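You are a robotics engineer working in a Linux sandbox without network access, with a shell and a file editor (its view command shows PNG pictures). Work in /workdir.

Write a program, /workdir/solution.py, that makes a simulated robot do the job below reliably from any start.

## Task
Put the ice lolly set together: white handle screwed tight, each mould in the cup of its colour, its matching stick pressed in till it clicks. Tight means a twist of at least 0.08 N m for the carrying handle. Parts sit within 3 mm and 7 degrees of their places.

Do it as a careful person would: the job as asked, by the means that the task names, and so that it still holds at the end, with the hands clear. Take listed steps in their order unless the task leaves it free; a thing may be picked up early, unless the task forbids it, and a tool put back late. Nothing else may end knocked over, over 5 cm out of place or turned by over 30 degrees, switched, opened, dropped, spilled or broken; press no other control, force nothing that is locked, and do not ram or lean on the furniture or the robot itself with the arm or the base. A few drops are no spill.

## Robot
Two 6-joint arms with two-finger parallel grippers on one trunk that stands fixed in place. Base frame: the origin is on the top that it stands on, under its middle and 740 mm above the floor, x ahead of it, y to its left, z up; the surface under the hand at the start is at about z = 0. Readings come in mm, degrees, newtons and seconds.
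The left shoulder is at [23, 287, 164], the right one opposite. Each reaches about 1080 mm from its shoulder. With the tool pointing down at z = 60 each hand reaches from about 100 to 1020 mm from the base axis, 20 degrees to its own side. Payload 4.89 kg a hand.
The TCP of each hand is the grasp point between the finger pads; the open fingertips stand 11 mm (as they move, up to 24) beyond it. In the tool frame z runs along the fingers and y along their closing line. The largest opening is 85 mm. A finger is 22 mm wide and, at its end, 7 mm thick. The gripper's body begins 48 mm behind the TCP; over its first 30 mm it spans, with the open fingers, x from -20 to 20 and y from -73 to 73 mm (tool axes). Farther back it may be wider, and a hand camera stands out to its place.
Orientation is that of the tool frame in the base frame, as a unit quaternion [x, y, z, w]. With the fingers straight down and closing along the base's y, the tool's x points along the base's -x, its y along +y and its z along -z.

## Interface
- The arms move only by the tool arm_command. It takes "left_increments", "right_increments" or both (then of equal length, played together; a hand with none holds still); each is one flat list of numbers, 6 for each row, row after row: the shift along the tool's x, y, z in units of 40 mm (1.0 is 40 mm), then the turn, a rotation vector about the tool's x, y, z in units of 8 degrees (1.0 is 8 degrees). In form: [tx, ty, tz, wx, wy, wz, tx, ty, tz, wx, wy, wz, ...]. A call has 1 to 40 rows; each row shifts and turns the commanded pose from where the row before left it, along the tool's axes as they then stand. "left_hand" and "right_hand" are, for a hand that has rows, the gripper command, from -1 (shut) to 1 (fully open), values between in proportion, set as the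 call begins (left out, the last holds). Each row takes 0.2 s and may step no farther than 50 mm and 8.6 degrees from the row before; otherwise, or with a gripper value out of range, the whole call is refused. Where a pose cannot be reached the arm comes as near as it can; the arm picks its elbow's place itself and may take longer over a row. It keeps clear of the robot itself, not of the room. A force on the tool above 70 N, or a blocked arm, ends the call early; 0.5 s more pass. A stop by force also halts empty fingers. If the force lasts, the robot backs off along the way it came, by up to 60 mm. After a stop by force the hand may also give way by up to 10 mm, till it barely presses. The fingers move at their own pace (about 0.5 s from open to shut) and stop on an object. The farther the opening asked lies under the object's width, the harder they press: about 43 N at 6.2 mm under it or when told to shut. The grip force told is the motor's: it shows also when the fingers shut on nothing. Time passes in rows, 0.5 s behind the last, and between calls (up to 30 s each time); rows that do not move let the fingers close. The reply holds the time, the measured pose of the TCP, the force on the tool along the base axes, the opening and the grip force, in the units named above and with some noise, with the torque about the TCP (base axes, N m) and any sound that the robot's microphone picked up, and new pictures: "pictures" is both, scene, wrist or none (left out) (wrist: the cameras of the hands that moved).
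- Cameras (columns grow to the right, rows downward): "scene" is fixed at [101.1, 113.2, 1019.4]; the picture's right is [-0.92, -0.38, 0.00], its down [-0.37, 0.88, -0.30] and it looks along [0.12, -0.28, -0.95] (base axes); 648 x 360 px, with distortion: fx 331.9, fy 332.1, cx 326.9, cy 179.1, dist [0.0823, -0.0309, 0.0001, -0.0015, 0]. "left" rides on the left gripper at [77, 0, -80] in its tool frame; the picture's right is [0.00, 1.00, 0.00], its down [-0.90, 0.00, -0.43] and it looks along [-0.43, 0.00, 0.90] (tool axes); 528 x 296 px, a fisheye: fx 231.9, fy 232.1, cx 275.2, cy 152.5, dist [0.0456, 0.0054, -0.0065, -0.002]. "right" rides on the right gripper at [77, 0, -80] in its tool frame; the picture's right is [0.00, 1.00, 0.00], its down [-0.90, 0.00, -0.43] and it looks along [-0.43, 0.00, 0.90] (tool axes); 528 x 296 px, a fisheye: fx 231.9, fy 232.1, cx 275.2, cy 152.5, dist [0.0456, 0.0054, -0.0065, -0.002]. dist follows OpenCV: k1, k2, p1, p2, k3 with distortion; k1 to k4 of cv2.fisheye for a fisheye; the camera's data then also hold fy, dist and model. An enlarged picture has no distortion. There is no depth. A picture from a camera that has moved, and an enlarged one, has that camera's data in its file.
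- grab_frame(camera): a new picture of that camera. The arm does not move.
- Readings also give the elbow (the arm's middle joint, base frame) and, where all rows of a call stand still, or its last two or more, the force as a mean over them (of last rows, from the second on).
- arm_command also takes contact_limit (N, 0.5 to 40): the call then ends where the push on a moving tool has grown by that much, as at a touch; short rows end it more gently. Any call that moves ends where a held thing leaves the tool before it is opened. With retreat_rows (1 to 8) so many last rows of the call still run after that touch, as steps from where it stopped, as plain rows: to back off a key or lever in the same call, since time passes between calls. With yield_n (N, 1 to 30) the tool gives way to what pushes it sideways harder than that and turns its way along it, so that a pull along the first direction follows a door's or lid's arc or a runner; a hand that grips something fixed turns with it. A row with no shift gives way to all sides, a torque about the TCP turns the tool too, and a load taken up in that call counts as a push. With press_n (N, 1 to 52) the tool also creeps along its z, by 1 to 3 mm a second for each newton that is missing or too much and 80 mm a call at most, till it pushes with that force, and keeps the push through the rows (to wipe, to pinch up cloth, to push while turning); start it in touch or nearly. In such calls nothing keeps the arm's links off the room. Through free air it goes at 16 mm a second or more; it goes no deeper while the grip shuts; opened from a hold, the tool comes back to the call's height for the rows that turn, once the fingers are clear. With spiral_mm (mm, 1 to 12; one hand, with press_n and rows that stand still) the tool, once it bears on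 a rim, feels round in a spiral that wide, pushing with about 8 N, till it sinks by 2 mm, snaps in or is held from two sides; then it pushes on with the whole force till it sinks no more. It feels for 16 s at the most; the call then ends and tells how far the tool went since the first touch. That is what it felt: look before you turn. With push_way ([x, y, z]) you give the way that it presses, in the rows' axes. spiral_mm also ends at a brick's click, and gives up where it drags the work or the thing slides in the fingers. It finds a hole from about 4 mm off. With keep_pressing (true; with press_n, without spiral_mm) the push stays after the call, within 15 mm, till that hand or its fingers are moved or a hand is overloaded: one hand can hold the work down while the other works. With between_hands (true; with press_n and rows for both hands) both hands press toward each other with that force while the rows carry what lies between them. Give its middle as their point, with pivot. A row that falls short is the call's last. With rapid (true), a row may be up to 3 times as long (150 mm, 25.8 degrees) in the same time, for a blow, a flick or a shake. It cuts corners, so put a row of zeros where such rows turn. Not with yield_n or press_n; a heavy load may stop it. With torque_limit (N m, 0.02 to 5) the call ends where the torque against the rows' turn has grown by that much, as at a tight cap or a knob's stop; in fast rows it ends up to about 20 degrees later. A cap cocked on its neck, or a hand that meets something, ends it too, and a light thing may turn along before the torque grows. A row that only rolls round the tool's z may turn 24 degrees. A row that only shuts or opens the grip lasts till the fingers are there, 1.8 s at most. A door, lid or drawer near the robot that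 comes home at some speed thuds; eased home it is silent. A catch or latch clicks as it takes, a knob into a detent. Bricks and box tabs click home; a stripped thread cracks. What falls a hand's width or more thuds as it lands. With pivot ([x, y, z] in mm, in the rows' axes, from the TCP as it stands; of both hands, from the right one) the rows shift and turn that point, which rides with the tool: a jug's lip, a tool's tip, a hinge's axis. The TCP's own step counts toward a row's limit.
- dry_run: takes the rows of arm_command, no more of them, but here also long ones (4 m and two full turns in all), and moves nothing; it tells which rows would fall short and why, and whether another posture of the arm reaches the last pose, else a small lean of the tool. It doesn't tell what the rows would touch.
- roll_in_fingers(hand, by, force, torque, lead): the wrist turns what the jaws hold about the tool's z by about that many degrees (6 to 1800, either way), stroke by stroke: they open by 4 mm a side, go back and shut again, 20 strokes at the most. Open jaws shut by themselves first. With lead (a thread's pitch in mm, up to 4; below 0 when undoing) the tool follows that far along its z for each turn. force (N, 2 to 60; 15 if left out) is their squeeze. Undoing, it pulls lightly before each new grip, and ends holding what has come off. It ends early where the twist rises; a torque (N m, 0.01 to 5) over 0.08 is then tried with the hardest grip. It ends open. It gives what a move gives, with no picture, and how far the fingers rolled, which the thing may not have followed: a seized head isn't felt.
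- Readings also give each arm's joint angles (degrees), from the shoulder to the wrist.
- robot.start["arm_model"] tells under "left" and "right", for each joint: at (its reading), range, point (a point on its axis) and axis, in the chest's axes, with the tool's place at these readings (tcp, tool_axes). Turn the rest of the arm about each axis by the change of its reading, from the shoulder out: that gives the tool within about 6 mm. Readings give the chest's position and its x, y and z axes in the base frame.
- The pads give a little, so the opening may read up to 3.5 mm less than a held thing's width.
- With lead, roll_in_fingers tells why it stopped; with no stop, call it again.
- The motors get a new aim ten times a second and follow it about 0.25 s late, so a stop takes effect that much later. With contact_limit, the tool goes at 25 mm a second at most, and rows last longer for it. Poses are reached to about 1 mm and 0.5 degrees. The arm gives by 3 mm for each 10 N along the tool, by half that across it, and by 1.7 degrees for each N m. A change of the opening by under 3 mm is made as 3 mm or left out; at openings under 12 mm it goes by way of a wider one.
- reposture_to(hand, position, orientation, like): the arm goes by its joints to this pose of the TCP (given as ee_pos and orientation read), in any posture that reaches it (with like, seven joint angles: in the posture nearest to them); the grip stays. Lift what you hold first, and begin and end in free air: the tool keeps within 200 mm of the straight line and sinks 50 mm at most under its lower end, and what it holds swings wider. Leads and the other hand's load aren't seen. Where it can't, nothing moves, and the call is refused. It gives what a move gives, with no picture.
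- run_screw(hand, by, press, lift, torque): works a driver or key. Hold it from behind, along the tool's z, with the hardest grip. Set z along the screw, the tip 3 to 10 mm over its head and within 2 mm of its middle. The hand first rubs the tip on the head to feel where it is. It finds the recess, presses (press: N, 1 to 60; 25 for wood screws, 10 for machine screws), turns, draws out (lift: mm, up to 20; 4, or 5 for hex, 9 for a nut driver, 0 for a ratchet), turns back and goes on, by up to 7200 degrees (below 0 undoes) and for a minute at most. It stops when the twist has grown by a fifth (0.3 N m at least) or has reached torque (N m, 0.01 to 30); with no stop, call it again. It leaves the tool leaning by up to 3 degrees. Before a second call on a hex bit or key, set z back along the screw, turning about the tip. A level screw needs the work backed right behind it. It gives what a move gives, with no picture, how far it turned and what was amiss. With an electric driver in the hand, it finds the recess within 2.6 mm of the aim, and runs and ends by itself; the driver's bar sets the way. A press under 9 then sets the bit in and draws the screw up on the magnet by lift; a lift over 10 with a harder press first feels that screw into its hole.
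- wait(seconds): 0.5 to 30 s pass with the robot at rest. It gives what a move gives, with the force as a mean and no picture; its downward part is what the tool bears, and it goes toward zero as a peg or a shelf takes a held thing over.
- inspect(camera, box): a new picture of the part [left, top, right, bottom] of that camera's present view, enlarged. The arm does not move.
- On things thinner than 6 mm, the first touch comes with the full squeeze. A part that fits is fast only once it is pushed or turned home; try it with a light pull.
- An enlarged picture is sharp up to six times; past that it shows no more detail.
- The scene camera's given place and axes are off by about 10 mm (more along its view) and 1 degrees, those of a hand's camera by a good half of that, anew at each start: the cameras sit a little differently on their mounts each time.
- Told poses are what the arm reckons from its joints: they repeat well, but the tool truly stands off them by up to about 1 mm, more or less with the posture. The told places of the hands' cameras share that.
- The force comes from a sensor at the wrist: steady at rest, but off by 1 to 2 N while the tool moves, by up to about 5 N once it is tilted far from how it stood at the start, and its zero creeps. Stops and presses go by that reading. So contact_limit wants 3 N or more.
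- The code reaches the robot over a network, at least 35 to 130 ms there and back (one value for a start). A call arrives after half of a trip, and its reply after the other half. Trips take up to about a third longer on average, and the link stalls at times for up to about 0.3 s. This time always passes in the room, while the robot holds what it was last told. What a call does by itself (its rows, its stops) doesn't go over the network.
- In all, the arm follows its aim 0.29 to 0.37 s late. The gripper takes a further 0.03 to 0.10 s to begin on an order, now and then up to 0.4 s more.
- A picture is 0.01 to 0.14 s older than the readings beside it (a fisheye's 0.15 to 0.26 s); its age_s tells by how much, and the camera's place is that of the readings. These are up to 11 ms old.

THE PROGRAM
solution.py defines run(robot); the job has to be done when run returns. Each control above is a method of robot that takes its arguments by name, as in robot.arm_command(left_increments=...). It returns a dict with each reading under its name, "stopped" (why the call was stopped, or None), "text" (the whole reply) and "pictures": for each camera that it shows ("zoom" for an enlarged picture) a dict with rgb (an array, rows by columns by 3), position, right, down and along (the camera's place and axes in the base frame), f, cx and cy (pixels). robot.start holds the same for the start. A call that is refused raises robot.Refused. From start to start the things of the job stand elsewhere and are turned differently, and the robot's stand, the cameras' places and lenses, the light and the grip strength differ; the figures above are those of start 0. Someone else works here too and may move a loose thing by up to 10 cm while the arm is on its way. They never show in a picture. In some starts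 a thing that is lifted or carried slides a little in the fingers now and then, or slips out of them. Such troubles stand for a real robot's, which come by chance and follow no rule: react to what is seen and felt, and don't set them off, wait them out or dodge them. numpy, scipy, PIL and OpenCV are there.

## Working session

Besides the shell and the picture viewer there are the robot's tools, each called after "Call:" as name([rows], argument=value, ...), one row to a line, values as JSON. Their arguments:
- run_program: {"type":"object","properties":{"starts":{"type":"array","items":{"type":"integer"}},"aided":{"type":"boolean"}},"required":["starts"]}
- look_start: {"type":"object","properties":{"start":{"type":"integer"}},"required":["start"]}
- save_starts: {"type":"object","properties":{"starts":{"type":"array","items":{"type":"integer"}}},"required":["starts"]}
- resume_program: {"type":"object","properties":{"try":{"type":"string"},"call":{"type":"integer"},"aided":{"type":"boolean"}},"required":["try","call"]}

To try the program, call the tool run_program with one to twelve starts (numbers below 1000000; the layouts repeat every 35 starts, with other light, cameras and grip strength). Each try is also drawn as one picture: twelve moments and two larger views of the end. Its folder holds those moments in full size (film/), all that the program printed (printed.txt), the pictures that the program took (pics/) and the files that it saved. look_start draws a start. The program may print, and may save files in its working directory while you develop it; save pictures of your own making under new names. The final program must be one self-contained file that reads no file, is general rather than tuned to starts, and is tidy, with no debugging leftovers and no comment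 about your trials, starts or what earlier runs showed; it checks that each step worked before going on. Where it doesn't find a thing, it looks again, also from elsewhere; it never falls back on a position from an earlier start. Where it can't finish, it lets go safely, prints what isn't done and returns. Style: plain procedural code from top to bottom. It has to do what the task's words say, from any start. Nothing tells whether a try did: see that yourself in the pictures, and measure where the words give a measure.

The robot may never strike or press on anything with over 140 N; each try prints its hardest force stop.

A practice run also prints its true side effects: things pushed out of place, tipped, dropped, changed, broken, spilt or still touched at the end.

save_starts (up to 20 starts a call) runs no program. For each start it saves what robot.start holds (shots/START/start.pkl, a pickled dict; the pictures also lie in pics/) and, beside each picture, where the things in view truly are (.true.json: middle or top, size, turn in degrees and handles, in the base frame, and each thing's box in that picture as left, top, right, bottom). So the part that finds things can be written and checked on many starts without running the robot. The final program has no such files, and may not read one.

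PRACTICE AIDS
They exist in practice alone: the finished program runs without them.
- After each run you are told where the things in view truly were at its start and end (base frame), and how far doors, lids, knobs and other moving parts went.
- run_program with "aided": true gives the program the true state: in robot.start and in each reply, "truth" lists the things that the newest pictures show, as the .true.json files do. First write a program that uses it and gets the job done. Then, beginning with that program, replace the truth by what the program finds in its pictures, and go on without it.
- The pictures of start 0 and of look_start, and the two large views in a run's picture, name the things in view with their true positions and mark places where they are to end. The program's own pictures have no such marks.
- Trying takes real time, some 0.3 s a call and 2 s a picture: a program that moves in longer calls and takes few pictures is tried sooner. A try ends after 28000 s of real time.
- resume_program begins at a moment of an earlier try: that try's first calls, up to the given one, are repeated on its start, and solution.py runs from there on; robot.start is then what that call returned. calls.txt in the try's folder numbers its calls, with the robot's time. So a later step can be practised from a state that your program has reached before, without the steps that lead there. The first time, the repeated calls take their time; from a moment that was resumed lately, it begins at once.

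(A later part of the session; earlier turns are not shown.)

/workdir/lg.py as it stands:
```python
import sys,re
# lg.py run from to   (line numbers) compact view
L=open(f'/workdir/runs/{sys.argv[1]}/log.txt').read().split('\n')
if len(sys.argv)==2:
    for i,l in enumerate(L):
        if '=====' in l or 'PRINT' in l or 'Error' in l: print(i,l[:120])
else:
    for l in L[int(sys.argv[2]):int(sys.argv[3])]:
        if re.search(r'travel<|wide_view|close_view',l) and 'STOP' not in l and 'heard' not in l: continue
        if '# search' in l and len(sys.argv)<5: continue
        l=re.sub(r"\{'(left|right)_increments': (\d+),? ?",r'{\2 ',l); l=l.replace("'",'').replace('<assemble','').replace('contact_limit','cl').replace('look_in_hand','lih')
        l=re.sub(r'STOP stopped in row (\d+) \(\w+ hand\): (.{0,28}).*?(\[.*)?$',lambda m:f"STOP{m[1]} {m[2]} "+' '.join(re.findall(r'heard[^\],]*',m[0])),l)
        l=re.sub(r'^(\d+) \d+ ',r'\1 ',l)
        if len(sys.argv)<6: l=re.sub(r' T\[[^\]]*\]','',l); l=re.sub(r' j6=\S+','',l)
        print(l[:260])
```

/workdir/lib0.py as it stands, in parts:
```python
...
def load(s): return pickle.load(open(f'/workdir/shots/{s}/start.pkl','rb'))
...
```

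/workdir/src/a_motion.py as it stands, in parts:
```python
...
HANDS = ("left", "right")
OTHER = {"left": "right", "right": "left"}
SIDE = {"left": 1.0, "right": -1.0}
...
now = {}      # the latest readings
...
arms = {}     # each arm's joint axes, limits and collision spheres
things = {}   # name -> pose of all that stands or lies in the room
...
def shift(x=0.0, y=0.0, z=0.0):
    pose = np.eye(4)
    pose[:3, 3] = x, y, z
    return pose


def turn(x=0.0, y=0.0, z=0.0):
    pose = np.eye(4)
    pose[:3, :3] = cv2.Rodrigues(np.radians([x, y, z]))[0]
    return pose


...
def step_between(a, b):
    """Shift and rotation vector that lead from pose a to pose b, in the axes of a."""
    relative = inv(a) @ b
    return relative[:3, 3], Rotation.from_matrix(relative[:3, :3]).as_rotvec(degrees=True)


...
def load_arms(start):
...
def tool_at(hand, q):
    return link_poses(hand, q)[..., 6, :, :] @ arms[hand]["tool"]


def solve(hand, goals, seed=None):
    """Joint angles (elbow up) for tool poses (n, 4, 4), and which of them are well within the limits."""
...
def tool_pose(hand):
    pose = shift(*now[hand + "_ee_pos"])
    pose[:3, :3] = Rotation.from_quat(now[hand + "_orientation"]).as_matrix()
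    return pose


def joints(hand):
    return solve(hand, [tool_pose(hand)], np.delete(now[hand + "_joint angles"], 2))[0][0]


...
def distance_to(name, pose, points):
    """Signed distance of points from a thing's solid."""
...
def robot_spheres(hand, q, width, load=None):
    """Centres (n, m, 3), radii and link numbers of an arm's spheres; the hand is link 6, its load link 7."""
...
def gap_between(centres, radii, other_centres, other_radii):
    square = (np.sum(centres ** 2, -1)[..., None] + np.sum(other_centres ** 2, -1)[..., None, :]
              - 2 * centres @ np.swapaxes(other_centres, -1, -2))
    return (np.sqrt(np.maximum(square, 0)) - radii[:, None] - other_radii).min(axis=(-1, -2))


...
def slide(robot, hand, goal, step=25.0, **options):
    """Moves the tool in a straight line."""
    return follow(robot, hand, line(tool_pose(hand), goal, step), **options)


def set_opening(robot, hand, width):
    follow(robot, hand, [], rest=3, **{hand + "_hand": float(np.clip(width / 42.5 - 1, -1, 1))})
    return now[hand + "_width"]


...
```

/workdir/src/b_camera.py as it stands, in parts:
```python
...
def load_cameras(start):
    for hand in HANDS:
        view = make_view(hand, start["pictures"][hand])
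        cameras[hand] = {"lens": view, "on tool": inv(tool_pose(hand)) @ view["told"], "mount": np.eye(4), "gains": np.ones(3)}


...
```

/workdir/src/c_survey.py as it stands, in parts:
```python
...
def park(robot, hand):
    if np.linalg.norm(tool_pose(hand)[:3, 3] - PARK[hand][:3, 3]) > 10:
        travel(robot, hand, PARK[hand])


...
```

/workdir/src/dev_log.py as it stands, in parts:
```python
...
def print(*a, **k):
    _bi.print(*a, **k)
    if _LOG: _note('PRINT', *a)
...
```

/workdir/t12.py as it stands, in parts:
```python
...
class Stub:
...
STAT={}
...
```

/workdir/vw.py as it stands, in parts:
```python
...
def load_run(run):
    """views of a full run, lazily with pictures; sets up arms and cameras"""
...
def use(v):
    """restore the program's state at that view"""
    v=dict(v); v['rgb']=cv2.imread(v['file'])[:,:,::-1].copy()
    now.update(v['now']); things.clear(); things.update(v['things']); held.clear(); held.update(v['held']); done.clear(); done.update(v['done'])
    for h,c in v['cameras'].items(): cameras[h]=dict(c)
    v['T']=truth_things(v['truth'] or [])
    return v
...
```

Call:
run_program(starts=[120], aided=true)

```text
start 120: the program ran to its end; ended at 1032 s after 492 calls; force stops 0; side effects: none; picture: runs/015_start120/film.png
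truly, at the start (base frame, mm): lolly stand middle [300.0, 15.0, 19.0], turned -90.0 degrees; yellow lolly mould middle [142.0, 10.0, 41.0], turned -44.0 degrees; green lolly mould middle [460.0, 66.0, 41.0], turned -32.0 degrees; orange lolly mould middle [271.0, 204.0, 41.0], turned -43.0 degrees; pink lolly mould middle [307.0, 341.0, 41.0], turned 19.0 degrees; blue lolly mould middle [85.0, 188.0, 41.0], turned 41.0 degrees; purple lolly mould middle [398.0, 150.0, 41.0], turned -45.0 degrees; carrying handle middle [457.0, -85.0, 16.0], turned -139.0 degrees; yellow lolly stick middle [123.0, -135.0, 24.0], turned 164.0 degrees; green lolly stick middle [119.0, -246.0, 24.0], turned 145.0 degrees; orange lolly stick middle [287.0, -157.0, 57.0], turned -89.0 degrees; pink lolly stick middle [456.0, -277.0, 24.0], turned -167.0 degrees; blue lolly stick middle [328.0, -330.0, 23.0], turned 180.0 degrees; purple lolly stick middle [209.0, -343.0, 24.0], turned -71.0 degrees; leaflet middle [615.0, 26.0, 133.0], turned -90.0 degrees; stick holder middle [287.0, -193.0, 31.0], turned -89.0 degrees
truly, at the end (base frame, mm): lolly stand middle [299.0, 15.0, 19.0], turned -105.0 degrees; yellow lolly mould middle [283.0, -42.0, 49.0], turned -13.0 degrees; green lolly mould middle [341.0, -28.0, 49.0], turned 124.0 degrees; orange lolly mould middle [358.0, 30.0, 49.0], turned 165.0 degrees; pink lolly mould middle [314.0, 73.0, 49.0], turned -64.0 degrees; blue lolly mould middle [257.0, 58.0, 49.0], turned 18.0 degrees; purple lolly mould middle [240.0, 0.0, 49.0], turned -30.0 degrees; carrying handle middle [299.0, 15.0, 86.0], turned -32.0 degrees; yellow lolly stick middle [283.0, -42.0, 85.0], turned 74.0 degrees; green lolly stick middle [141.0, -253.0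, 23.0], turned 133.0 degrees; orange lolly stick middle [358.0, 30.0, 85.0], turned 73.0 degrees; pink lolly stick middle [314.0, 73.0, 85.0], turned -105.0 degrees; blue lolly stick middle [257.0, 58.0, 85.0], turned -105.0 degrees; purple lolly stick middle [240.0, 0.0, 85.0], turned -106.0 degrees; small lemon half middle [350.0, 410.0, 18.0], turned -90.0 degrees; stick holder middle [287.0, -193.0, 31.0], turned -89.0 degrees
green stick: something is in the way of the green stick
green stick: something is in the way of the green stick
green stick: the right hand did not arrive (stopped in row 5 (right hand): the held thing left the tool; the commanded pose is now the measured one)
green stick: no way to take hold of the green stick
green stick: no way to take hold of the green stick
green stick: no way to take hold of the green stick
Not done: green stick
calls 492 t 1031.7 real 1219
```

View /workdir/runs/015_start120/film.png

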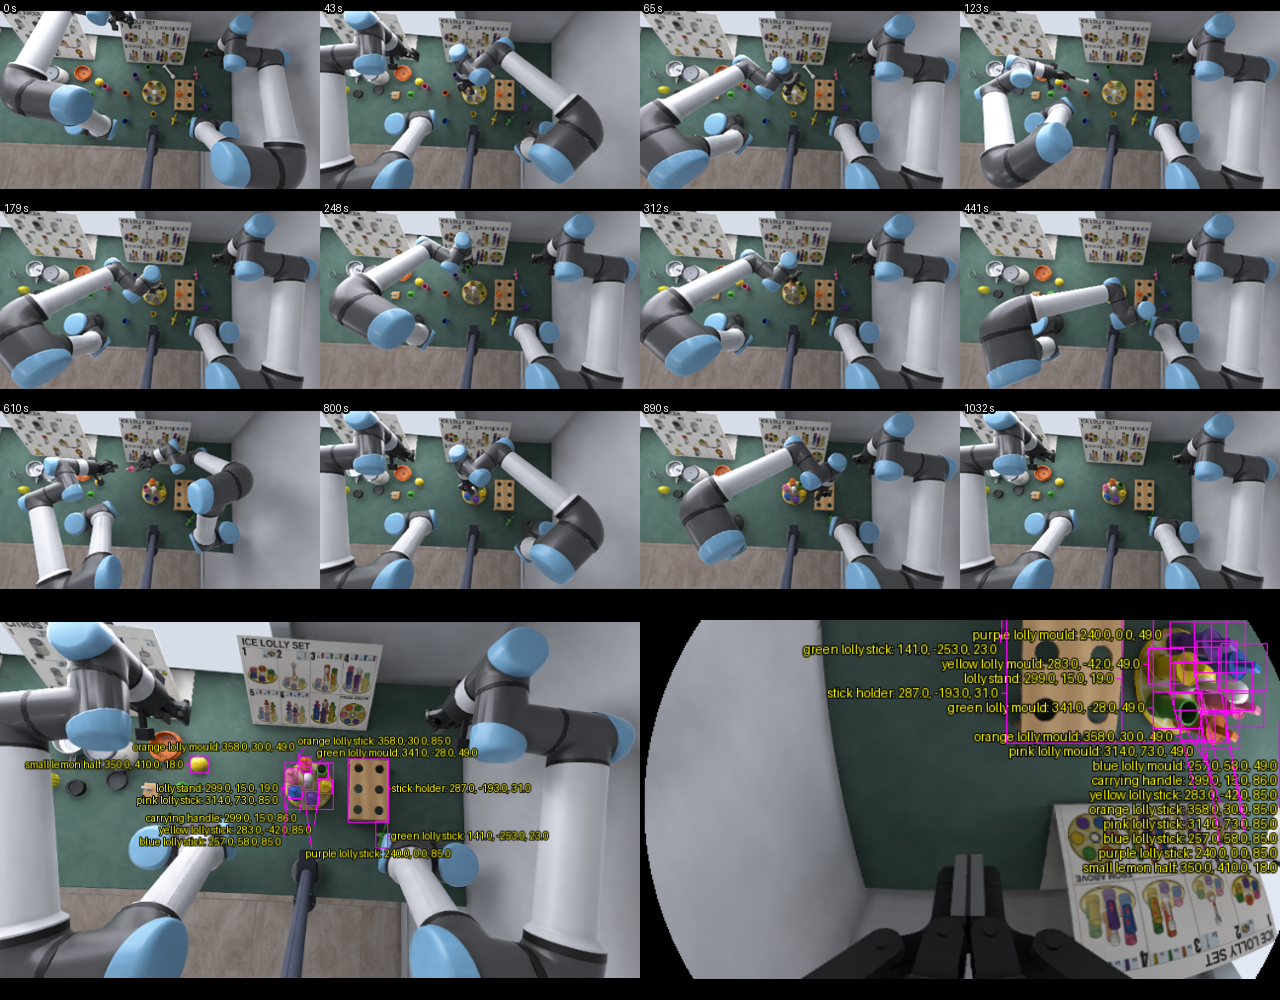

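```bash
cd /workdir; cat t12.out | cut -c1-200; python3 lg.py 015_start120
```

```text
0 views [4, 4] missing [] sim 614 pics 67 cpu 41
1 views [4, 4] missing ['holder'] sim 587 pics 66 cpu 34
2 views [4, 4] missing [] sim 565 pics 66 cpu 37
3 views [4, 4] missing [] sim 607 pics 67 cpu 39
5 views [4, 4] missing [] sim 614 pics 67 cpu 38
6 views [4, 4] missing ['holder'] sim 553 pics 65 cpu 46
7 views [4, 4] missing ['holder'] sim 586 pics 66 cpu 43
8 views [4, 4] missing [] sim 584 pics 66 cpu 40
9 views [4, 4] missing [] sim 605 pics 67 cpu 40
10 views [4, 4] missing [] sim 591 pics 67 cpu 38
11 views [4, 4] missing [] sim 579 pics 66 cpu 38
12 views [4, 4] missing ['holder'] sim 560 pics 66 cpu 31
13 views [4, 4] missing ['yellow mould'] sim 585 pics 63 cpu 36
14 views [4, 4] missing [] sim 581 pics 67 cpu 34
15 views [4, 4] missing [] sim 549 pics 66 cpu 35
16 views [4, 4] missing [] sim 561 pics 65 cpu 34
17 views [4, 4] missing ['holder'] sim 584 pics 66 cpu 35
18 views [4, 4] missing [] sim 582 pics 66 cpu 32
19 views [4, 4] missing [] sim 552 pics 65 cpu 32
20 views [4, 4] missing ['holder'] sim 595 pics 67 cpu 36
21 views [4, 4] missing ['holder'] sim 599 pics 67 cpu 33
22 views [4, 4] missing [] sim 558 pics 66 cpu 37
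23 views [4, 4] missing [] sim 566 pics 66 cpu 37
24 views [4, 4] missing [] sim 577 pics 67 cpu 39
25 views [4, 4] missing [] sim 547 pics 66 cpu 36
26 views [4, 4] missing ['pink mould', 'orange stick', 'purple stick'] sim 462 pics 53 cpu 30
27 views [4, 4] missing ['blue mould'] sim 543 pics 62 cpu 34
28 views [4, 4] missing [] sim 599 pics 67 cpu 38
29 views [4, 4] missing [] sim 542 pics 66 cpu 33
30 views [4, 4] missing [] sim 589 pics 67 cpu 38
31 views [4, 4] missing ['white handle', 'pink stick', 'blue stick'] sim 431 pics 52 cpu 24
32 views [4, 4] missing ['holder'] sim 591 pics 66 cpu 36
33 views [4, 4] missing [] sim 565 pics 66 cpu 37
34 views [4, 4] missing ['green stick', 'purple stick', 'holder'] sim 491 pics 57 cpu 30
39 views [4, 4] missing [] sim 570 pics 66 cpu 36
43    # =========== assemble white handle
110    # =========== assemble yellow mould
167    # =========== assemble green mould
224    # =========== assemble orange mould
251    # =========== assemble pink mould
278    # =========== assemble blue mould
335    # =========== assemble purple mould
391    # =========== assemble yellow stick
430    # =========== assemble green stick
439    # PRINT green stick: something is in the way of the green stick
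474    # =========== assemble orange stick
502    # =========== assemble pink stick
542    # =========== assemble blue stick
582    # =========== assemble purple stick
622    # =========== assemble green stick
632    # PRINT green stick: something is in the way of the green stick
663    # =========== assemble green stick
676    # PRINT green stick: the right hand did not arrive (stopped in row 5 (right hand): the held thing left the tool; the 
707    # =========== assemble green stick
708    # PRINT green stick: no way to take hold of the green stick
738    # =========== assemble green stick
739    # PRINT green stick: no way to take hold of the green stick
769    # =========== assemble green stick
770    # PRINT green stick: no way to take hold of the green stick
801    # PRINT Not done: green stick
```

```bash
cd /workdir; python3 lg.py 015_start120 43 167 | cut -c1-220
```

```text
   # =========== assemble white handle
31 86.6 set_opening<pick_up  {3 right_hand: -0.25} r:[399.7, -320.6, 338.9] F[-0.3, 0.6, -0.5] w32.0 g0.1  
33 90.7 slide<pick_up  {5 } r:[461.1, -82.5, 71.5] F[-0.8, -0.3, 1.2] w32.0 g0.1  
   # fit pick_up white handle moved [0.2, 0.6, 0.1] [-0.1, 0.1, -0.0] support 0.85 err [0.3, 0.4, 0.1] tilt 91.1/91.0
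35 91.8 slide<pick_up  {1 } r:[461.1, -81.5, 71.3] F[-0.4, -0.5, 1.4] w32.0 g0.1  
36 94.5 slide<pick_up  {10 cl: 4} r:[460.9, -81.3, 30.5] F[-0.5, 0.3, 1.4] w32.0 g0.0  
37 96.1 set_opening<grip<pick_up  {3 right_hand: -1.0} r:[460.8, -81.2, 30.5] F[-0.9, 0.2, 1.4] w14.5 g28.0  
38 97.8 slide<raise_hand<lift  {5 } r:[461.5, -81.7, 130.9] F[-1.3, -0.3, 0.2] w14.5 g27.8  
39 100.7 set_opening<meet<hand_over  {3 left_hand: 0.22} l:[379.1, 339.3, 340.8] F[-0.5, -0.5, 0.0] w52.4 g0.1  
42 110.3 slide<meet<hand_over  {5 } l:[339.5, 313.5, 189.0] F[-0.4, 4.4, 3.1] w52.4 g0.1  
   # in hand True white handle [4.4, -0.2, 13.7] moved [-0.5, -0.2, -0.7] 0.5 support 0.80 err [-0.6, -0.7, 0.6] tilt 50.1/50.0
44 111.4 slide<hand_over  {1 } l:[341.6, 311.4, 191.2] F[-0.4, 4.6, 2.4] w52.4 g0.0  
45 114.0 slide<hand_over  {9 cl: 4} l:[341.2, 280.7, 166.3] F[-0.6, 4.7, 3.0] w52.4 g0.0  
46 115.5 set_opening<grip<hand_over  {3 left_hand: -1.0} l:[341.3, 281.3, 166.3] F[-0.7, 5.3, 3.0] w29.9 g28.3  
47 117.0 set_opening<hand_over  {3 right_hand: -0.19} r:[341.4, 227.8, 138.2] F[-1.0, -2.9, 2.0] w34.7 g0.2  
48 118.5 slide<back_off<hand_over  {4 } r:[341.1, 182.3, 190.9] F[-1.4, -3.0, 1.9] w34.7 g0.1  
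   # in hand True white handle [0.3, -0.2, 54.8] moved [0.6, -0.2, 0.1] 0.4 support 0.79 err [-1.1, -0.1, 1.0] tilt 49.5/50.0
52 128.6 slide<aim<set_in  {4 } l:[299.1, 16.1, 174.8] F[-0.4, -0.4, -0.1] w29.9 g28.0  
   # fit look_at_stand stand moved [0.4, 0.3, -0.0] [-0.0, -0.0, -1.3] support 0.73 err [-0.3, 0.2, 0.0] tilt 0.0/0.0
   # in hand True white handle [-0.0, -0.4, 55.0] moved [-0.3, -0.1, 0.2] 0.2 support 0.70 err [0.8, -1.2, -0.2] tilt 0.4/0.0
54 130.0 slide<set_in  {1 } l:[299.1, 14.9, 174.7] F[-0.2, -0.3, -0.2] w29.9 g27.9  
55 131.1 slide<set_in  {2 } l:[298.2, 15.8, 159.3] F[0.0, 0.3, 0.2] w29.9 g27.4  
56 133.0 slide<set_in  {10 cl: 5} l:[299.5, 15.8, 147.3] F[0.2, -1.9, -0.2] w29.9 g27.4 STOP6 the force on the tool change 
57 137.8 screw_tight  {20 press_n: 8, torque_limit: 0.15} l:[300.2, 16.7, 146.8] F[-3.9, 4.4, 7.6] w29.9 g27.4  
58 139.7 set_opening<screw_tight  {3 left_hand: 0.04} l:[300.1, 16.9, 146.6] F[0.0, 0.2, 0.6] w44.4 g0.0  
59 140.8 slide<screw_tight  {2 } l:[300.2, 13.5, 141.2] F[-0.1, 0.3, 0.9] w44.4 g0.2  
60 143.4 twist<screw_tight  {9 } l:[300.5, 13.5, 141.0] F[-0.3, 0.1, 0.2] w44.4 g0.0  
61 144.5 screw_tight wait {seconds: 0.5} l:[300.5, 13.5, 141.0] F[-0.4, 0.0, 0.3] w44.4 g0.0 r:[400.0, -320.5, 340.1] F[-0.2, 0.2, 0.2] w34.7 g0.0  
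62 146.0 set_opening<screw_tight  {3 left_hand: -1.0} l:[300.7, 13.8, 141.2] F[0.7, 2.0, 1.3] w28.8 g27.6  
63 150.5 twist<screw_tight  {19 press_n: 8, torque_limit: 0.15} l:[301.2, 12.0, 139.4] F[2.4, -3.0, 6.7] w28.8 g27.6  
64 152.5 set_opening<screw_tight  {3 left_hand: 0.04} l:[301.2, 11.9, 139.4] F[-0.3, 0.0, 0.0] w44.4 g0.1  
65 153.6 slide<screw_tight  {2 } l:[299.1, 16.7, 140.3] F[-0.2, -0.5, 0.0] w44.4 g0.0  
66 157.6 twist<screw_tight  {16 } l:[299.4, 16.9, 140.1] F[0.1, -0.3, -0.1] w44.4 g0.0  
67 158.7 screw_tight wait {seconds: 0.5} l:[299.3, 16.9, 140.1] F[0.3, -0.2, 0.3] w44.4 g0.0 r:[400.0, -320.5, 340.2] F[-0.1, 0.0, 0.4] w34.7 g0.1  
68 160.2 set_opening<screw_tight  {3 left_hand: -1.0} l:[299.4, 17.1, 140.1] F[0.0, 0.2, 0.4] w29.2 g27.5  
69 164.7 twist<screw_tight  {19 press_n: 8, torque_limit: 0.15} l:[299.1, 18.1, 138.3] F[-0.9, 4.3, 6.4] w29.2 g27.9  
70 166.7 set_opening<screw_tight  {3 left_hand: 0.04} l:[299.1, 18.2, 138.3] F[-0.2, -0.1, 0.1] w43.7 g0.2  
71 167.8 slide<screw_tight  {2 } l:[300.5, 13.9, 141.6] F[-0.4, -0.4, 0.1] w43.7 g0.1  
72 171.7 twist<screw_tight  {16 } l:[300.0, 13.9, 141.4] F[0.0, 0.1, 0.3] w43.9 g0.1  
73 172.9 screw_tight wait {seconds: 0.5} l:[300.0, 13.9, 141.4] F[0.0, -0.1, 0.6] w43.9 g0.1 r:[400.0, -320.5, 340.2] F[0.1, -0.1, 1.0] w34.7 g0.0  
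74 174.4 set_opening<screw_tight  {3 left_hand: -1.0} l:[300.3, 14.2, 141.5] F[0.5, 1.7, 0.7] w29.7 g27.6  
75 178.5 twist<screw_tight  {19 press_n: 8, torque_limit: 0.15} l:[300.3, 12.4, 139.3] F[-0.2, 0.9, 0.8] w28.8 g28.1 STOP18 the torque grew by the amoun 
76 180.1 set_opening<screw_tight  {3 left_hand: 0.04} l:[300.3, 12.4, 139.3] F[-0.2, -0.1, -0.1] w44.4 g0.0  
77 181.2 slide<screw_tight  {2 } l:[300.0, 14.5, 143.6] F[0.2, -0.6, 0.4] w44.4 g0.0  
78 184.9 twist<screw_tight  {15 } l:[299.7, 14.6, 144.1] F[0.0, -0.6, -0.2] w44.4 g0.2  
79 186.0 screw_tight wait {seconds: 0.5} l:[299.7, 14.6, 144.1] F[0.0, -0.3, 0.1] w44.4 g0.0 r:[400.0, -320.5, 340.1] F[0.0, -0.2, 0.9] w34.7 g0.1  
80 188.2 set_opening<screw_tight  {3 left_hand: -1.0} l:[299.6, 14.5, 144.2] F[-0.7, 0.0, 2.6] w29.9 g28.1  
81 190.1 twist<screw_tight  {6 press_n: 12} l:[299.6, 14.3, 144.1] F[-2.0, 2.1, 10.9] w29.9 g27.8  
82 192.0 twist<screw_tight  {6 press_n: 12} l:[299.8, 14.3, 144.0] F[-2.3, 1.8, 10.6] w29.9 g27.8  
83 193.9 twist<screw_tight  {6 press_n: 12} l:[299.6, 14.5, 143.1] F[-3.0, -1.0, 12.5] w29.2 g26.0  
84 195.8 twist<screw_tight  {6 press_n: 12} l:[299.9, 14.1, 142.2] F[-3.1, -1.0, 12.6] w29.2 g25.3  
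85 197.8 set_opening<let_go  {3 left_hand: 0.04} l:[299.9, 14.1, 142.2] F[-0.3, -0.1, 0.6] w43.7 g0.1  
86 199.1 slide<back_off  {3 } l:[299.4, 14.9, 182.8] F[-0.2, -0.2, 0.1] w43.7 g0.0  
87 200.2 slide<raise_hand  {2 } l:[299.4, 15.1, 192.3] F[-0.1, -0.1, -0.1] w43.7 g0.0  
   # fit look_at_stand stand moved [-0.4, -0.2, -0.0] [-0.0, 0.0, -13.3] support 0.72 err [-0.7, 0.0, 0.0] tilt 0.0/0.0
   # in place True white handle support 0.75 err [-0.7, 0.0, 0.0] tilt 0.0/0.0
   # =========== assemble yellow mould
90 208.0 set_opening<pick_up  {3 right_hand: 0.13} r:[400.0, -320.5, 340.2] F[0.0, -0.1, 0.8] w48.1 g0.0  
92 212.7 slide<pick_up  {5 } r:[141.9, 10.7, 123.7] F[-0.9, -0.6, 1.1] w48.1 g0.0  
   # fit pick_up yellow mould moved [0.2, -0.1, 0.1] [-0.1, 0.3, -0.5] support 0.87 err [0.3, -0.2, 0.1] tilt 0.3/0.0
94 213.8 slide<pick_up  {1 } r:[143.2, 9.6, 123.7] F[-0.2, -0.5, 0.7] w48.1 g0.1  
95 216.5 slide<pick_up  {10 cl: 4} r:[141.9, 10.2, 82.9] F[0.0, -0.6, 1.9] w48.1 g0.0  
96 218.0 set_opening<grip<pick_up  {3 right_hand: -1.0} r:[141.8, 10.2, 83.0] F[0.1, -0.6, 1.7] w36.8 g26.9  
97 218.9 slide<lift  {1 } r:[141.8, 10.4, 108.9] F[-0.7, -0.6, 1.2] w36.8 g27.5  
98 220.5 slide<raise_hand<lift  {4 } r:[141.7, 9.7, 177.2] F[-0.2, -0.2, 0.0] w36.8 g27.7  
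   # in hand True yellow mould [-0.3, -0.4, 44.0] moved [-0.3, -0.4, 2.2] 0.6 support 0.82 err [0.1, 0.5, -1.8] tilt 0.3/0.0
101 224.4 slide<aim<set_in  {5 } r:[283.4, -43.1, 133.2] F[-0.7, -0.3, 0.8] w36.8 g27.9  
   # fit look_at_stand stand moved [-0.2, 0.2, -0.0] [-0.0, -0.0, -2.4] support 0.48 err [-0.8, 0.2, -0.0] tilt 0.0/0.0
   # fit look_at_stand stand moved [0.0, -0.0, -0.0] [-0.0, 0.0, -11.4] support 0.50 err [-0.8, 0.2, -0.0] tilt 0.0/0.0
   # fit look_at_stand stand moved [0.0, -0.0, -0.0] [-0.0, 0.0, -7.1] support 0.42 err [-0.8, 0.2, -0.0] tilt 0.0/0.0
   # fit look_at_stand stand moved [-0.0, -0.0, -0.0] [-0.0, 0.0, -1.2] support 0.40 err [-0.8, 0.2, -0.0] tilt 0.0/0.0
   # fit look_at_stand stand moved [-0.0, -0.0, -0.0] [-0.0, 0.0, -1.1] support 0.39 err [-0.8, 0.2, -0.0] tilt 0.0/0.0
   # fit look_at_stand stand moved [-0.0, -0.1, -0.0] [-0.0, 0.0, -8.1] support 0.39 err [-0.8, 0.1, -0.0] tilt 0.0/0.0
   # fit look_at_stand stand moved [-0.0, -0.0, -0.0] [-0.0, 0.0, 0.5] support 0.39 err [-0.8, 0.2, -0.0] tilt 0.0/0.0
   # fit look_at_stand stand moved [0.0, -0.0, -0.0] [-0.0, 0.0, 2.7] support 0.39 err [-0.8, 0.2, -0.0] tilt 0.0/0.0
   # fit look_at_stand stand moved [-0.0, -0.1, -0.0] [0.0, 0.0, -9.3] support 0.39 err [-0.8, 0.1, -0.0] tilt 0.0/0.0
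   # fit look_at_stand stand moved [-0.0, -0.0, -0.0] [-0.0, 0.0, 8.3] support 0.39 err [-0.9, 0.2, -0.0] tilt 0.0/0.0
   # fit look_at_stand stand moved [-0.1, -0.1, -0.0] [0.0, 0.0, 2.2] support 0.40 err [-0.9, 0.1, -0.0] tilt 0.0/0.0
   # fit look_at_stand stand moved [-0.1, -0.1, -0.0] [0.0, 0.0, 0.4] support 0.41 err [-0.9, 0.1, -0.0] tilt 0.0/0.0
   # fit look_at_stand stand moved [-0.0, -0.0, -0.0] [0.0, -0.0, -11.0] support 0.41 err [-0.8, 0.2, -0.0] tilt 0.0/0.0
   # fit look_at_stand stand moved [-0.0, -0.1, -0.0] [0.0, 0.0, 2.1] support 0.40 err [-0.8, 0.1, -0.0] tilt 0.0/0.0
   # fit look_at_stand stand moved [-0.0, -0.1, -0.0] [0.0, 0.0, -1.8] support 0.39 err [-0.8, 0.2, -0.0] tilt 0.0/0.0
   # fit look_at_stand stand moved [-0.0, -0.1, -0.0] [0.0, -0.0, -6.2] support 0.39 err [-0.8, 0.2, -0.0] tilt 0.0/0.0
   # fit look_at_stand stand moved [-0.0, -0.0, -0.0] [0.0, -0.0, 0.4] support 0.39 err [-0.8, 0.2, -0.0] tilt 0.0/0.0
   # fit look_at_stand stand moved [0.0, -0.0, -0.0] [0.0, -0.0, -2.7] support 0.39 err [-0.8, 0.2, -0.0] tilt 0.0/0.0
   # fit look_at_stand stand moved [-0.0, -0.0, -0.0] [0.0, -0.0, -0.1] support 0.39 err [-0.8, 0.2, -0.0] tilt 0.0/0.0
   # fit look_at_stand stand moved [-0.0, -0.0, -0.0] [0.0, -0.0, -3.1] support 0.38 err [-0.8, 0.2, -0.0] tilt 0.0/0.0
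   # fit look_at_stand stand moved [0.0, -0.0, -0.0] [0.0, -0.0, 8.5] support 0.39 err [-0.8, 0.2, -0.0] tilt 0.0/0.0
   # fit look_at_stand stand moved [-0.0, -0.0, -0.0] [0.0, -0.0, -0.6] support 0.40 err [-0.8, 0.2, -0.0] tilt 0.0/0.0
   # fit look_at_stand stand moved [-0.0, -0.1, -0.0] [-0.0, -0.0, -5.2] support 0.39 err [-0.8, 0.1, -0.0] tilt 0.0/0.0
   # fit look_at_stand stand moved [-0.0, -0.1, -0.0] [0.0, -0.0, -0.9] support 0.39 err [-0.8, 0.1, -0.0] tilt 0.0/0.0
   # fit look_at_stand stand moved [-0.0, -0.1, -0.0] [-0.0, -0.0, -3.1] support 0.39 err [-0.8, 0.2, -0.0] tilt 0.0/0.0
   # fit look_at_stand stand moved [-0.0, -0.1, -0.0] [-0.0, -0.0, -0.1] support 0.38 err [-0.8, 0.2, -0.0] tilt 0.0/0.0
   # fit look_at_stand stand moved [-0.0, -0.1, -0.0] [-0.0, -0.0, 4.5] support 0.40 err [-0.8, 0.1, -0.0] tilt 0.0/0.0
   # fit look_at_stand stand moved [0.0, -0.0, -0.0] [-0.0, -0.0, -0.2] support 0.40 err [-0.8, 0.2, -0.0] tilt 0.0/0.0
   # fit look_at_stand stand moved [-0.0, -0.1, -0.0] [-0.0, 0.0, -8.0] support 0.40 err [-0.8, 0.1, -0.0] tilt 0.0/0.0
   # fit look_at_stand stand moved [-0.0, -0.0, -0.0] [-0.0, -0.0, 9.3] support 0.46 err [-0.8, 0.2, -0.0] tilt 0.0/0.0
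   # in hand True yellow mould [-0.4, -0.2, 42.3] moved [-0.1, 0.2, -1.7] 1.1 support 0.83 err [-0.5, 0.7, -0.1] tilt 1.4/0.0
103 228.8 slide<set_in  {1 } r:[282.1, -43.6, 133.0] F[0.1, -0.8, 1.0] w36.8 g28.0  
104 229.9 slide<set_in  {2 } r:[281.5, -42.7, 115.5] F[-0.2, -0.2, 0.5] w36.8 g27.9  
105 232.7 slide<set_in  {12 cl: 5} r:[282.6, -43.1, 91.1] F[0.4, 0.1, 1.2] w36.8 g27.5 STOP11 the force on the tool change 
106 234.2 set_opening<let_go  {3 right_hand: 0.13} r:[282.5, -43.1, 91.1] F[0.1, -0.7, 0.9] w48.3 g0.0  
107 235.5 slide<back_off  {3 } r:[282.4, -43.9, 136.1] F[0.1, -0.7, 0.8] w48.3 g0.0  
108 236.9 slide<raise_hand  {3 } r:[282.0, -43.9, 195.6] F[-0.2, 0.0, 0.9] w48.3 g0.0  
   # fit look_at_stand stand moved [-0.6, 0.2, -0.0] [-0.0, -0.0, -0.2] support 0.73 err [-1.4, 0.4, -0.0] tilt 0.0/0.0
   # in place True yellow mould support 0.75 err [-1.5, 0.9, -0.0] tilt 0.0/0.0
```

```bash
cd /workdir; python3 lg.py 015_start120 430 442 s t| cut -c1-260; python3 lg.py 015_start120 622 634 s t | cut -c1-260; python3 lg.py 015_start120 663 679 s t | cut -c1-260; grep "in place\|search green stick" runs/015_start120/log.txt | awk '{printf "%s %s %s %s | ", $4,$5,$6,$8} END {print ""}'
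```

```text
   # =========== assemble green stick
242 494.6 set_opening<pick_up  {3 right_hand: -0.44} r:[284.8, -42.6, 193.3] F[0.1, -0.9, 0.5] T[0.15, 0.01, -0.02] w23.9 g0.0 j6=56.9  
244 498.5 slide<pick_up  {5 } r:[147.8, -254.2, 87.4] F[-1.2, -0.1, 1.8] T[0.05, -0.22, 0.0] w23.9 g0.1 j6=54.2  ["right hand out of reach, approached as far as the arm can: row 3 (row 3: the arm would meet the robots body; short by 4.0 mm and 0.0 degrees)"]
   # fit pick_up green stick moved [0.8, -1.6, 0.0] [-0.2, 0.1, 0.0] support 0.91 err [-0.4, -1.3, -0.5] tilt 108.6/109.0
246 499.6 slide<pick_up  {1 } r:[147.6, -254.2, 86.5] F[-1.5, -0.3, 1.3] T[0.08, -0.24, 0.01] w23.9 g0.1 j6=54.2  ["right hand out of reach, approached as far as the arm can: row 1 (row 1: the arm would meet the robots body; short by 3.0 mm and 0.0 degrees)"]
247 500.5 slide<pick_up  {10 cl: 4} r:[147.6, -254.2, 86.5] F[-1.5, -0.5, 1.3] T[0.11, -0.25, 0.0] w23.9 g0.1 j6=54.2  ["right hand out of reach, approached as far as the arm can: row 1 (row 1: the arm would meet the robots body; short by 5.0 mm and 0.0 degree
248 501.9 slide<back_off<pick_up  {3 } r:[156.7, -252.6, 124.9] F[-1.0, 0.2, 1.3] T[0.0, -0.19, 0.01] w23.9 g0.1 j6=54.0  
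   # PRINT green stick: something is in the way of the green stick
249 503.5 recover<_run_code wait {seconds: 1} l:[379.5, 340.1, 340.1] F[0.0, -0.2, 0.3] T[0.01, -0.03, -0.03] w23.9 g0.0 j6=-10.2 r:[156.7, -252.6, 124.8] F[-1.5, 0.0, 0.8] T[0.03, -0.24, 0.0] w23.9 g0.0 j6=54.0  
250 505.0 slide<raise_hand<recover  {4 } r:[157.3, -252.7, 204.8] F[-0.7, 0.2, 1.5] T[0.01, -0.16, 0.0] w23.9 g0.1 j6=53.9  
   # =========== assemble green stick
382 763.6 set_opening<pick_up  {3 right_hand: -0.29} r:[400.6, -319.8, 339.3] F[-0.1, -0.8, 1.6] T[0.16, -0.01, -0.02] w29.9 g0.0 j6=-5.7  
384 770.6 slide<pick_up  {5 } r:[152.1, -258.4, 86.2] F[-0.6, -0.3, 2.2] T[0.11, -0.15, -0.02] w29.9 g0.1 j6=-145.5  
   # fit pick_up green stick moved [-0.5, -0.5, 0.0] [-0.7, 0.1, -0.2] support 0.80 err [-1.8, -0.2, -0.5] tilt 108.6/109.0
386 771.7 slide<pick_up  {1 } r:[152.1, -258.4, 86.3] F[-1.4, 0.1, 2.1] T[0.06, -0.26, 0.01] w29.9 g0.1 j6=-145.8  
387 774.3 slide<pick_up  {10 cl: 4} r:[144.3, -259.9, 52.8] F[-0.9, -0.2, 2.5] T[0.09, -0.19, -0.02] w29.9 g0.0 j6=-146.8  ["right hand out of reach, approached as far as the arm can: row 9 (row 9: the arm would meet the robots body; short by 5.0 mm and 0.0 de
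388 775.6 slide<back_off<pick_up  {3 } r:[153.6, -258.3, 91.6] F[-1.6, -1.2, 1.8] T[0.21, -0.28, -0.06] w29.9 g0.0 j6=-146.9  
   # PRINT green stick: something is in the way of the green stick
389 777.2 recover<_run_code wait {seconds: 1} l:[378.7, 340.4, 341.0] F[0.0, 0.0, 0.2] T[-0.01, -0.01, -0.02] w29.9 g0.1 j6=-9.7 r:[153.7, -258.3, 91.6] F[-1.8, -1.6, 1.7] T[0.27, -0.3, -0.07] w29.9 g0.0 j6=-146.9  
   # =========== assemble green stick
409 829.3 set_opening<pick_up  {3 right_hand: -0.29} r:[401.5, -318.9, 339.9] F[-1.2, -1.2, 1.3] T[0.21, -0.16, -0.02] w29.9 g0.1 j6=-5.7  
411 836.4 slide<pick_up  {5 } r:[152.5, -258.4, 86.4] F[-2.0, 0.4, 2.7] T[0.0, -0.35, 0.01] w29.9 g0.1 j6=-145.6  
   # fit pick_up green stick moved [-0.2, -0.4, 0.0] [-0.7, 0.1, -0.2] support 0.80 err [-1.5, -0.1, -0.5] tilt 108.6/109.0
413 837.5 slide<pick_up  {1 } r:[152.2, -258.6, 85.4] F[-1.0, 0.2, 2.5] T[0.03, -0.22, -0.01] w29.9 g0.0 j6=-145.9  
414 840.0 slide<pick_up  {9 cl: 4} r:[143.4, -260.7, 47.9] F[-2.0, -0.3, 2.1] T[0.1, -0.34, -0.01] w29.9 g0.1 j6=-145.8  
415 841.7 set_opening<grip<pick_up  {3 right_hand: -1.0} r:[143.4, -260.7, 47.8] F[-1.9, -0.2, 2.2] T[0.09, -0.33, -0.01] w3.9 g24.1 j6=-145.8  
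416 842.7 slide<raise_hand<lift  {5 } r:[143.4, -260.7, 47.8] F[-2.1, -0.3, 2.2] T[0.09, -0.37, -0.01] w3.9 g24.3 j6=-145.8  ["right hand out of reach, approached as far as the arm can: row 1 (row 1: the arm would meet the robots body; short by 25.0 mm and 0.0
417 845.0 set_opening<meet<hand_over  {3 left_hand: -0.11} l:[380.0, 340.2, 340.2] F[0.3, -0.5, 0.4] T[0.06, 0.04, -0.01] w38.0 g0.1 j6=-10.0  
418 846.7 travel<meet<hand_over  {20 } r:[200.8, -199.2, 134.6] F[-2.6, -0.5, 2.9] T[0.07, -0.47, -0.08] w0.0 g22.6 j6=-140.4 STOP5 the held thing left the tool 
   # PRINT green stick: the right hand did not arrive (stopped in row 5 (right hand): the held thing left the tool; the commanded pose is now the measured one)
419 848.3 recover<_run_code wait {seconds: 1} l:[380.0, 340.2, 340.2] F[0.1, 0.0, 0.6] T[-0.01, 0.01, -0.01] w38.0 g0.0 j6=-10.0 r:[200.9, -199.2, 134.5] F[-2.9, -1.1, 2.7] T[0.13, -0.49, -0.11] w0.0 g22.4 j6=-140.4  
420 849.9 slide<raise_hand<recover  {4 } r:[200.3, -199.5, 204.3] F[-2.0, -0.3, 2.1] T[0.04, -0.33, -0.08] w0.0 g22.6 j6=-140.4  
stick ([118.0, -246.0, 'support | True white handle 0.75 | True yellow mould 0.75 | True green mould 0.81 | True orange mould 0.80 | True pink mould 0.81 | True blue mould 0.75 | True purple mould 0.74 | True yellow stick 0.83 | True yellow stick 0.54 | True white handle 0.70 | True purple mould 0.71 | True pink mould 0.62 | True orange mould 0.62 | True green mould 0.65 | True blue mould 0.64 | stick ([118.0, -246.0, 'support | True orange stick 0.80 | True pink stick 0.83 | True blue stick 0.83 | True purple stick 0.84 | True yellow stick 0.51 | True white handle 0.71 | True purple stick 0.72 | True pink stick 0.64 | True orange stick 0.57 | True green mould 0.64 | True blue stick 0.70 | stick ([118.0, -246.0, 'support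 | True yellow stick 0.56 | True white handle 0.67 | True purple stick 0.74 | True pink stick 0.65 | True orange stick 0.48 | True green mould 0.63 | True blue stick 0.71 | stick ([139.0, -252.0, 'support | True yellow stick 0.55 | True white handle 0.68 | True purple stick 0.73 | True pink stick 0.64 | True orange stick 0.50 | True green mould 0.63 | True blue stick 0.70 | stick ([140.0, -252.0, 'support | True yellow stick 0.55 | True white handle 0.68 | True purple stick 0.74 | True pink stick 0.66 | True orange stick 0.49 | True green mould 0.64 | True blue stick 0.72 | stick ([139.0, -253.0, 'support | True yellow stick 0.55 | True white handle 0.68 | True purple stick 0.74 | True pink stick 0.65 | True orange stick 0.49 | True green mould 0.65 | True blue stick 0.71 | stick ([139.0, -252.0, 'support | 
```

```bash
cd /workdir; grep -n "^8[1-4] " runs/015_start120/log.txt | cut -c1-200; grep "^247 \|^387 \|^416 " runs/015_start120/log.txt | cut -c200-700; cat > t18.py <<'E'
exec(open('vw.py').read())
vs=load_run('015_start120')
def pairs(hand,q,w):
    c,r,link=robot_spheres(hand,q[None],w); c=c[0]; o=[]
    for a in (4,5,6):
        for b in (0,1,2,3):
            if a-b>=2:
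                d=np.linalg.norm(c[link==a][:,None]-c[link==b],axis=2)-r[link==a][:,None]-r[link==b]
                o.append((round(d.min()),a,b,int(np.unravel_index(d.argmin(),d.shape)[0])))
    o.append((round((distance_to('room',np.eye(4),c)-r)[link>=2].min()),'room'))
    return sorted(o,key=lambda x:x[0])[:4]
for n in (245,385,412):
    v=use(next(v for v in vs if v['n']==n)); q=joints('right'); print(n,np.round(q),np.round(tool_pose('right')[:3,2],2),pairs('right',q,now['right_width']))
    for d in (36,40):
        q2=solve('right',[tool_pose('right')@shift(z=d)],q)[0][0]; print('   ',d,np.round(q2),pairs('right',q2,30))
print(arms['right']['range'],arms['right']['points'])
E
python3 t18.py
```

```text
101:81 199 190.1 twist<screw_tight<assemble  {'left_increments': 6, 'press_n': 12} l:[299.6, 14.3, 144.1] F[-2.0, 2.1, 10.9] T[0.01, 0.11, 0.07] w29.9 g27.8 j6=163.4  
102:82 202 192.0 twist<screw_tight<assemble  {'left_increments': 6, 'press_n': 12} l:[299.8, 14.3, 144.0] F[-2.3, 1.8, 10.6] T[0.01, 0.03, 0.17] w29.9 g27.8 j6=156.7  
103:83 204 193.9 twist<screw_tight<assemble  {'left_increments': 6, 'press_n': 12} l:[299.6, 14.5, 143.1] F[-3.0, -1.0, 12.5] T[0.02, 0.05, 0.15] w29.2 g26.0 j6=149.5  
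104:84 206 195.8 twist<screw_tight<assemble  {'left_increments': 6, 'press_n': 12} l:[299.9, 14.1, 142.2] F[-3.1, -1.0, 12.6] T[0.04, 0.07, 0.44] w29.2 g25.3 j6=142.9  
ched as far as the arm can: row 1 (row 1: the arm would meet the robot's body; short by 5.0 mm and 0.0 degrees)"]
proached as far as the arm can: row 9 (row 9: the arm would meet the robot's body; short by 5.0 mm and 0.0 degrees)"]
 arm can: row 1 (row 1: the arm would meet the robot's body; short by 25.0 mm and 0.0 degrees)"]
245 [ 14. -41. 152.  97.  89.  54.] [-0.24 -0.04 -0.97] [(-92, 5, 3, 1), (19, 6, 1, 46), (37, 6, 2, 46), (43, 6, 3, 4)]
    36 [ 15. -39. 157. 104.  89.  54.] [(-92, 5, 3, 1), (18, 6, 1, 46), (36, 6, 2, 46), (43, 6, 3, 4)]
    40 [ 15. -39. 157. 105.  89.  54.] [(-92, 5, 3, 1), (19, 6, 1, 46), (37, 6, 2, 46), (40, 5, 2, 0)]
385 [  13.  -41.  152.   97.   89. -145.] [-0.24 -0.04 -0.97] [(-92, 5, 3, 1), (30, 6, 1, 2), (43, 6, 3, 4), (46, 6, 2, 2)]
    36 [  13.  -39.  157.  104.   89. -145.] [(-92, 5, 3, 1), (18, 6, 1, 2), (34, 6, 2, 2), (43, 5, 2, 0)]
    40 [  13.  -38.  157.  105.   89. -145.] [(-92, 5, 3, 1), (17, 6, 1, 2), (33, 6, 2, 2), (40, 5, 2, 0)]
412 [  13.  -41.  152.   97.   89. -146.] [-0.24 -0.04 -0.97] [(-92, 5, 3, 1), (30, 6, 1, 2), (43, 6, 3, 4), (46, 6, 2, 2)]
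    36 [  13.  -39.  157.  104.   89. -145.] [(-92, 5, 3, 1), (18, 6, 1, 2), (34, 6, 2, 2), (43, 5, 2, 0)]
    40 [  13.  -38.  157.  105.   89. -145.] [(-92, 5, 3, 1), (17, 6, 1, 2), (33, 6, 2, 2), (40, 5, 2, 0)]
[[-170.  170.]
 [ -95.  112.]
 [   2.  164.]
 [ -66.  273.]
 [-170.  170.]
 [-175.  175.]] [[  59.9 -420.1  163.9]
 [  69.6 -282.4  163.9]
 [ -26.9 -406.9  579.8]
 [ 355.7 -434.   499. ]
 [ 364.7 -307.3  499. ]
 [ 464.5 -314.4  399. ]]
```

```bash
cd /workdir; cat > src/exp5.py <<'E'


def pair_gaps(hand, q, w):
    c, r, link = robot_spheres(hand, q, w)
    out = {}
    for a, b in ((6, 0), (6, 1), (6, 2), (6, 3), (5, 0), (5, 1), (5, 2), (4, 0), (4, 1), (4, 2), (3, 0), (3, 1)):
        out[f'{a}-{b}'] = gap_between(c[:, link == a], r[link == a], c[:, link == b], r[link == b])
    t, tr, tl = robot_spheres(OTHER[hand], joints(OTHER[hand])[None], now[OTHER[hand] + '_width'])
    for la, sa in (('hand', link == 6), ('arm', (link >= 2) & (link < 6))):
        for lb, sb in (('ohand', tl == 6), ('oarm', tl < 6)):
            out[la + '-' + lb] = gap_between(c[:, sa], r[sa], t[0][sb], tr[sb])
    post = np.hypot(c[..., 0] + 15, c[..., 1]) - 32 - r
    out['post'] = post[:, link >= 2].min(axis=1)
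    return out


def run(robot):
    import pickle
    now.update(robot.start); load_arms(robot.start); load_cameras(robot.start)
    things.update(room=np.eye(4), walls=shift(760, -535), leaflet=shift(455) @ turn(y=36))
    for hand in HANDS:
        slide(robot, hand, shift(z=max(0, 350 - tool_pose(hand)[2, 3])) @ tool_pose(hand), step=45)
    for hand in HANDS: park(robot, hand)
    rng = np.random.default_rng(1); res = []
    for hand, w in (('right', 30), ('left', 48), ('right', 85)):
        set_opening(robot, hand, w)
        n = 30000
        goals = np.array([shift(rng.uniform(-60, 520), -SIDE[hand] * rng.uniform(-560, 420), rng.uniform(25, 330)) @ turn(z=rng.uniform(0, 360)) @ turn(y=180 - abs(rng.normal(0, 35))) @ turn(z=rng.uniform(0, 360)) for _ in range(n // 3)])
        q, good = solve(hand, goals); q = q[good]
        G = pair_gaps(hand, q, w); keys = list(G); M = np.array([G[k] for k in keys])
        q0 = joints(hand)
        for i, k in enumerate(keys):
            sel = np.flatnonzero((M.argmin(axis=0) == i) & (M[i] < 3) & (M[i] > -20))[:22]
            for j in sel:
                t = np.linspace(0, 1, 201)[1:]; way = q0 + (q[j] - q0) * t[:, None]
                g = np.min([v for kk, v in pair_gaps(hand, way, w).items() if not kk.startswith('4-2')], axis=0)
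                first = np.argmax(g < 45)
                if first < 5: continue
                last = first + np.argmax(np.r_[g[first:-1], -99] < -15)
                tt = np.r_[np.linspace(0, t[first], 13)[1:], np.linspace(t[first], t[last], 29)[1:]]
                way = q0 + (q[j] - q0) * tt[:, None]
                rows, lastp = [], tool_pose(hand)
                for p in tool_at(hand, way):
                    m, s = step_between(lastp, p); rows += [*m / 40, *s / 8]; lastp = p
                try: text = robot.dry_run(**{hand + '_increments': [float(x) for x in rows]})['text']
                except robot.Refused as e: text = 'REFUSED ' + str(e)
                res.append((hand, w, k, way, pair_gaps(hand, way, w), text))
    pickle.dump(res, open('dry.pkl', 'wb')); print(len(res)); print(res[0][-1][:600])
E
cat src/a_motion.py src/b_camera.py src/b_fit.py src/b_find.py src/c_survey.py src/c_grasp.py src/exp5.py > solution.py
```

```text
(no output)
```

Call:
run_program(starts=[120], aided=true)

```text
start 120: the program crashed; ended at 24 s after 7 calls; force stops 0; side effects: none; picture: runs/016_start120/film.png
truly, at the start (base frame, mm): lolly stand middle [300.0, 15.0, 19.0], turned -90.0 degrees; yellow lolly mould middle [142.0, 10.0, 41.0], turned -44.0 degrees; green lolly mould middle [460.0, 66.0, 41.0], turned -32.0 degrees; orange lolly mould middle [271.0, 204.0, 41.0], turned -43.0 degrees; pink lolly mould middle [307.0, 341.0, 41.0], turned 19.0 degrees; blue lolly mould middle [85.0, 188.0, 41.0], turned 41.0 degrees; purple lolly mould middle [398.0, 150.0, 41.0], turned -45.0 degrees; carrying handle middle [457.0, -85.0, 16.0], turned -139.0 degrees; yellow lolly stick middle [123.0, -135.0, 24.0], turned 164.0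 degrees; green lolly stick middle [119.0, -246.0, 24.0], turned 145.0 degrees; orange lolly stick middle [287.0, -157.0, 57.0], turned -89.0 degrees; pink lolly stick middle [456.0, -277.0, 24.0], turned -167.0 degrees; blue lolly stick middle [328.0, -330.0, 23.0], turned 180.0 degrees; purple lolly stick middle [209.0, -343.0, 24.0], turned -71.0 degrees; leaflet middle [615.0, 26.0, 133.0], turned -90.0 degrees; stick holder middle [287.0, -193.0, 31.0], turned -89.0 degrees
truly, at the end (base frame, mm): lolly stand middle [300.0, 15.0, 19.0], turned -90.0 degrees; yellow lolly mould middle [142.0, 10.0, 41.0], turned -44.0 degrees; green lolly mould middle [460.0, 66.0, 41.0], turned -32.0 degrees; orange lolly mould middle [271.0, 204.0, 41.0], turned -43.0 degrees; pink lolly mould middle [307.0, 341.0, 41.0], turned 19.0 degrees; blue lolly mould middle [85.0, 188.0, 41.0], turned 41.0 degrees; purple lolly mould middle [398.0, 150.0, 41.0], turned -45.0 degrees; carrying handle middle [457.0, -85.0, 16.0], turned -139.0 degrees; yellow lolly stick middle [123.0, -135.0, 24.0], turned 164.0 degrees; green lolly stick middle [119.0, -246.0, 24.0], turned 145.0 degrees; orange lolly stick middle [287.0, -157.0, 57.0], turned -89.0 degrees; pink lolly stick middle [456.0, -277.0, 24.0], turned -167.0 degrees; blue lolly stick middle [328.0, -330.0, 23.0], turned 180.0 degrees; purple lolly stick middle [209.0, -343.0, 24.0], turned -71.0 degrees; small lemon half middle [350.0, 410.0, 18.0], turned -90.0 degrees; stick holder middle [287.0, -193.0, 31.0], turned -89.0 degrees
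0
Traceback (most recent call last):
  File "solution.py", line 1064, in run
    pickle.dump(res, open('dry.pkl', 'wb')); print(len(res)); print(res[0][-1][:600])
                                                                    ~~~^^^
IndexError: list index out of range
```

```bash
cd /workdir; sed -i 's/(4, 0), (4, 1), (4, 2), (3, 0), (3, 1)):/(4, 0), (4, 1)):/' src/exp5.py; cat > t19.py <<'E'
exec(open('t12.py').read().split("if __name__")[0]); exec(open('src/exp5.py').read())
STAT.update(rows=0,pics=0,notes=[])
R=Stub(); R.start=lib0.load(15); R.dry_run=lambda **k:{'text':'x'}
try: run(R)
except Exception as e: print(e)
print({k:np.round(v).tolist() for k,v in pair_gaps('right',joints('right')[None],30).items()})
import pickle,collections; print(collections.Counter((r[0],r[2]) for r in pickle.load(open('dry.pkl','rb'))))
E
python3 t19.py
```

```text
0
list index out of range
{'6-0': [295.0], '6-1': [283.0], '6-2': [262.0], '6-3': [43.0], '5-0': [359.0], '5-1': [349.0], '5-2': [253.0], '4-0': [374.0], '4-1': [366.0], 'hand-ohand': [523.0], 'hand-oarm': [552.0], 'arm-ohand': [552.0], 'arm-oarm': [370.0], 'post': [170.0]}
Counter()
```

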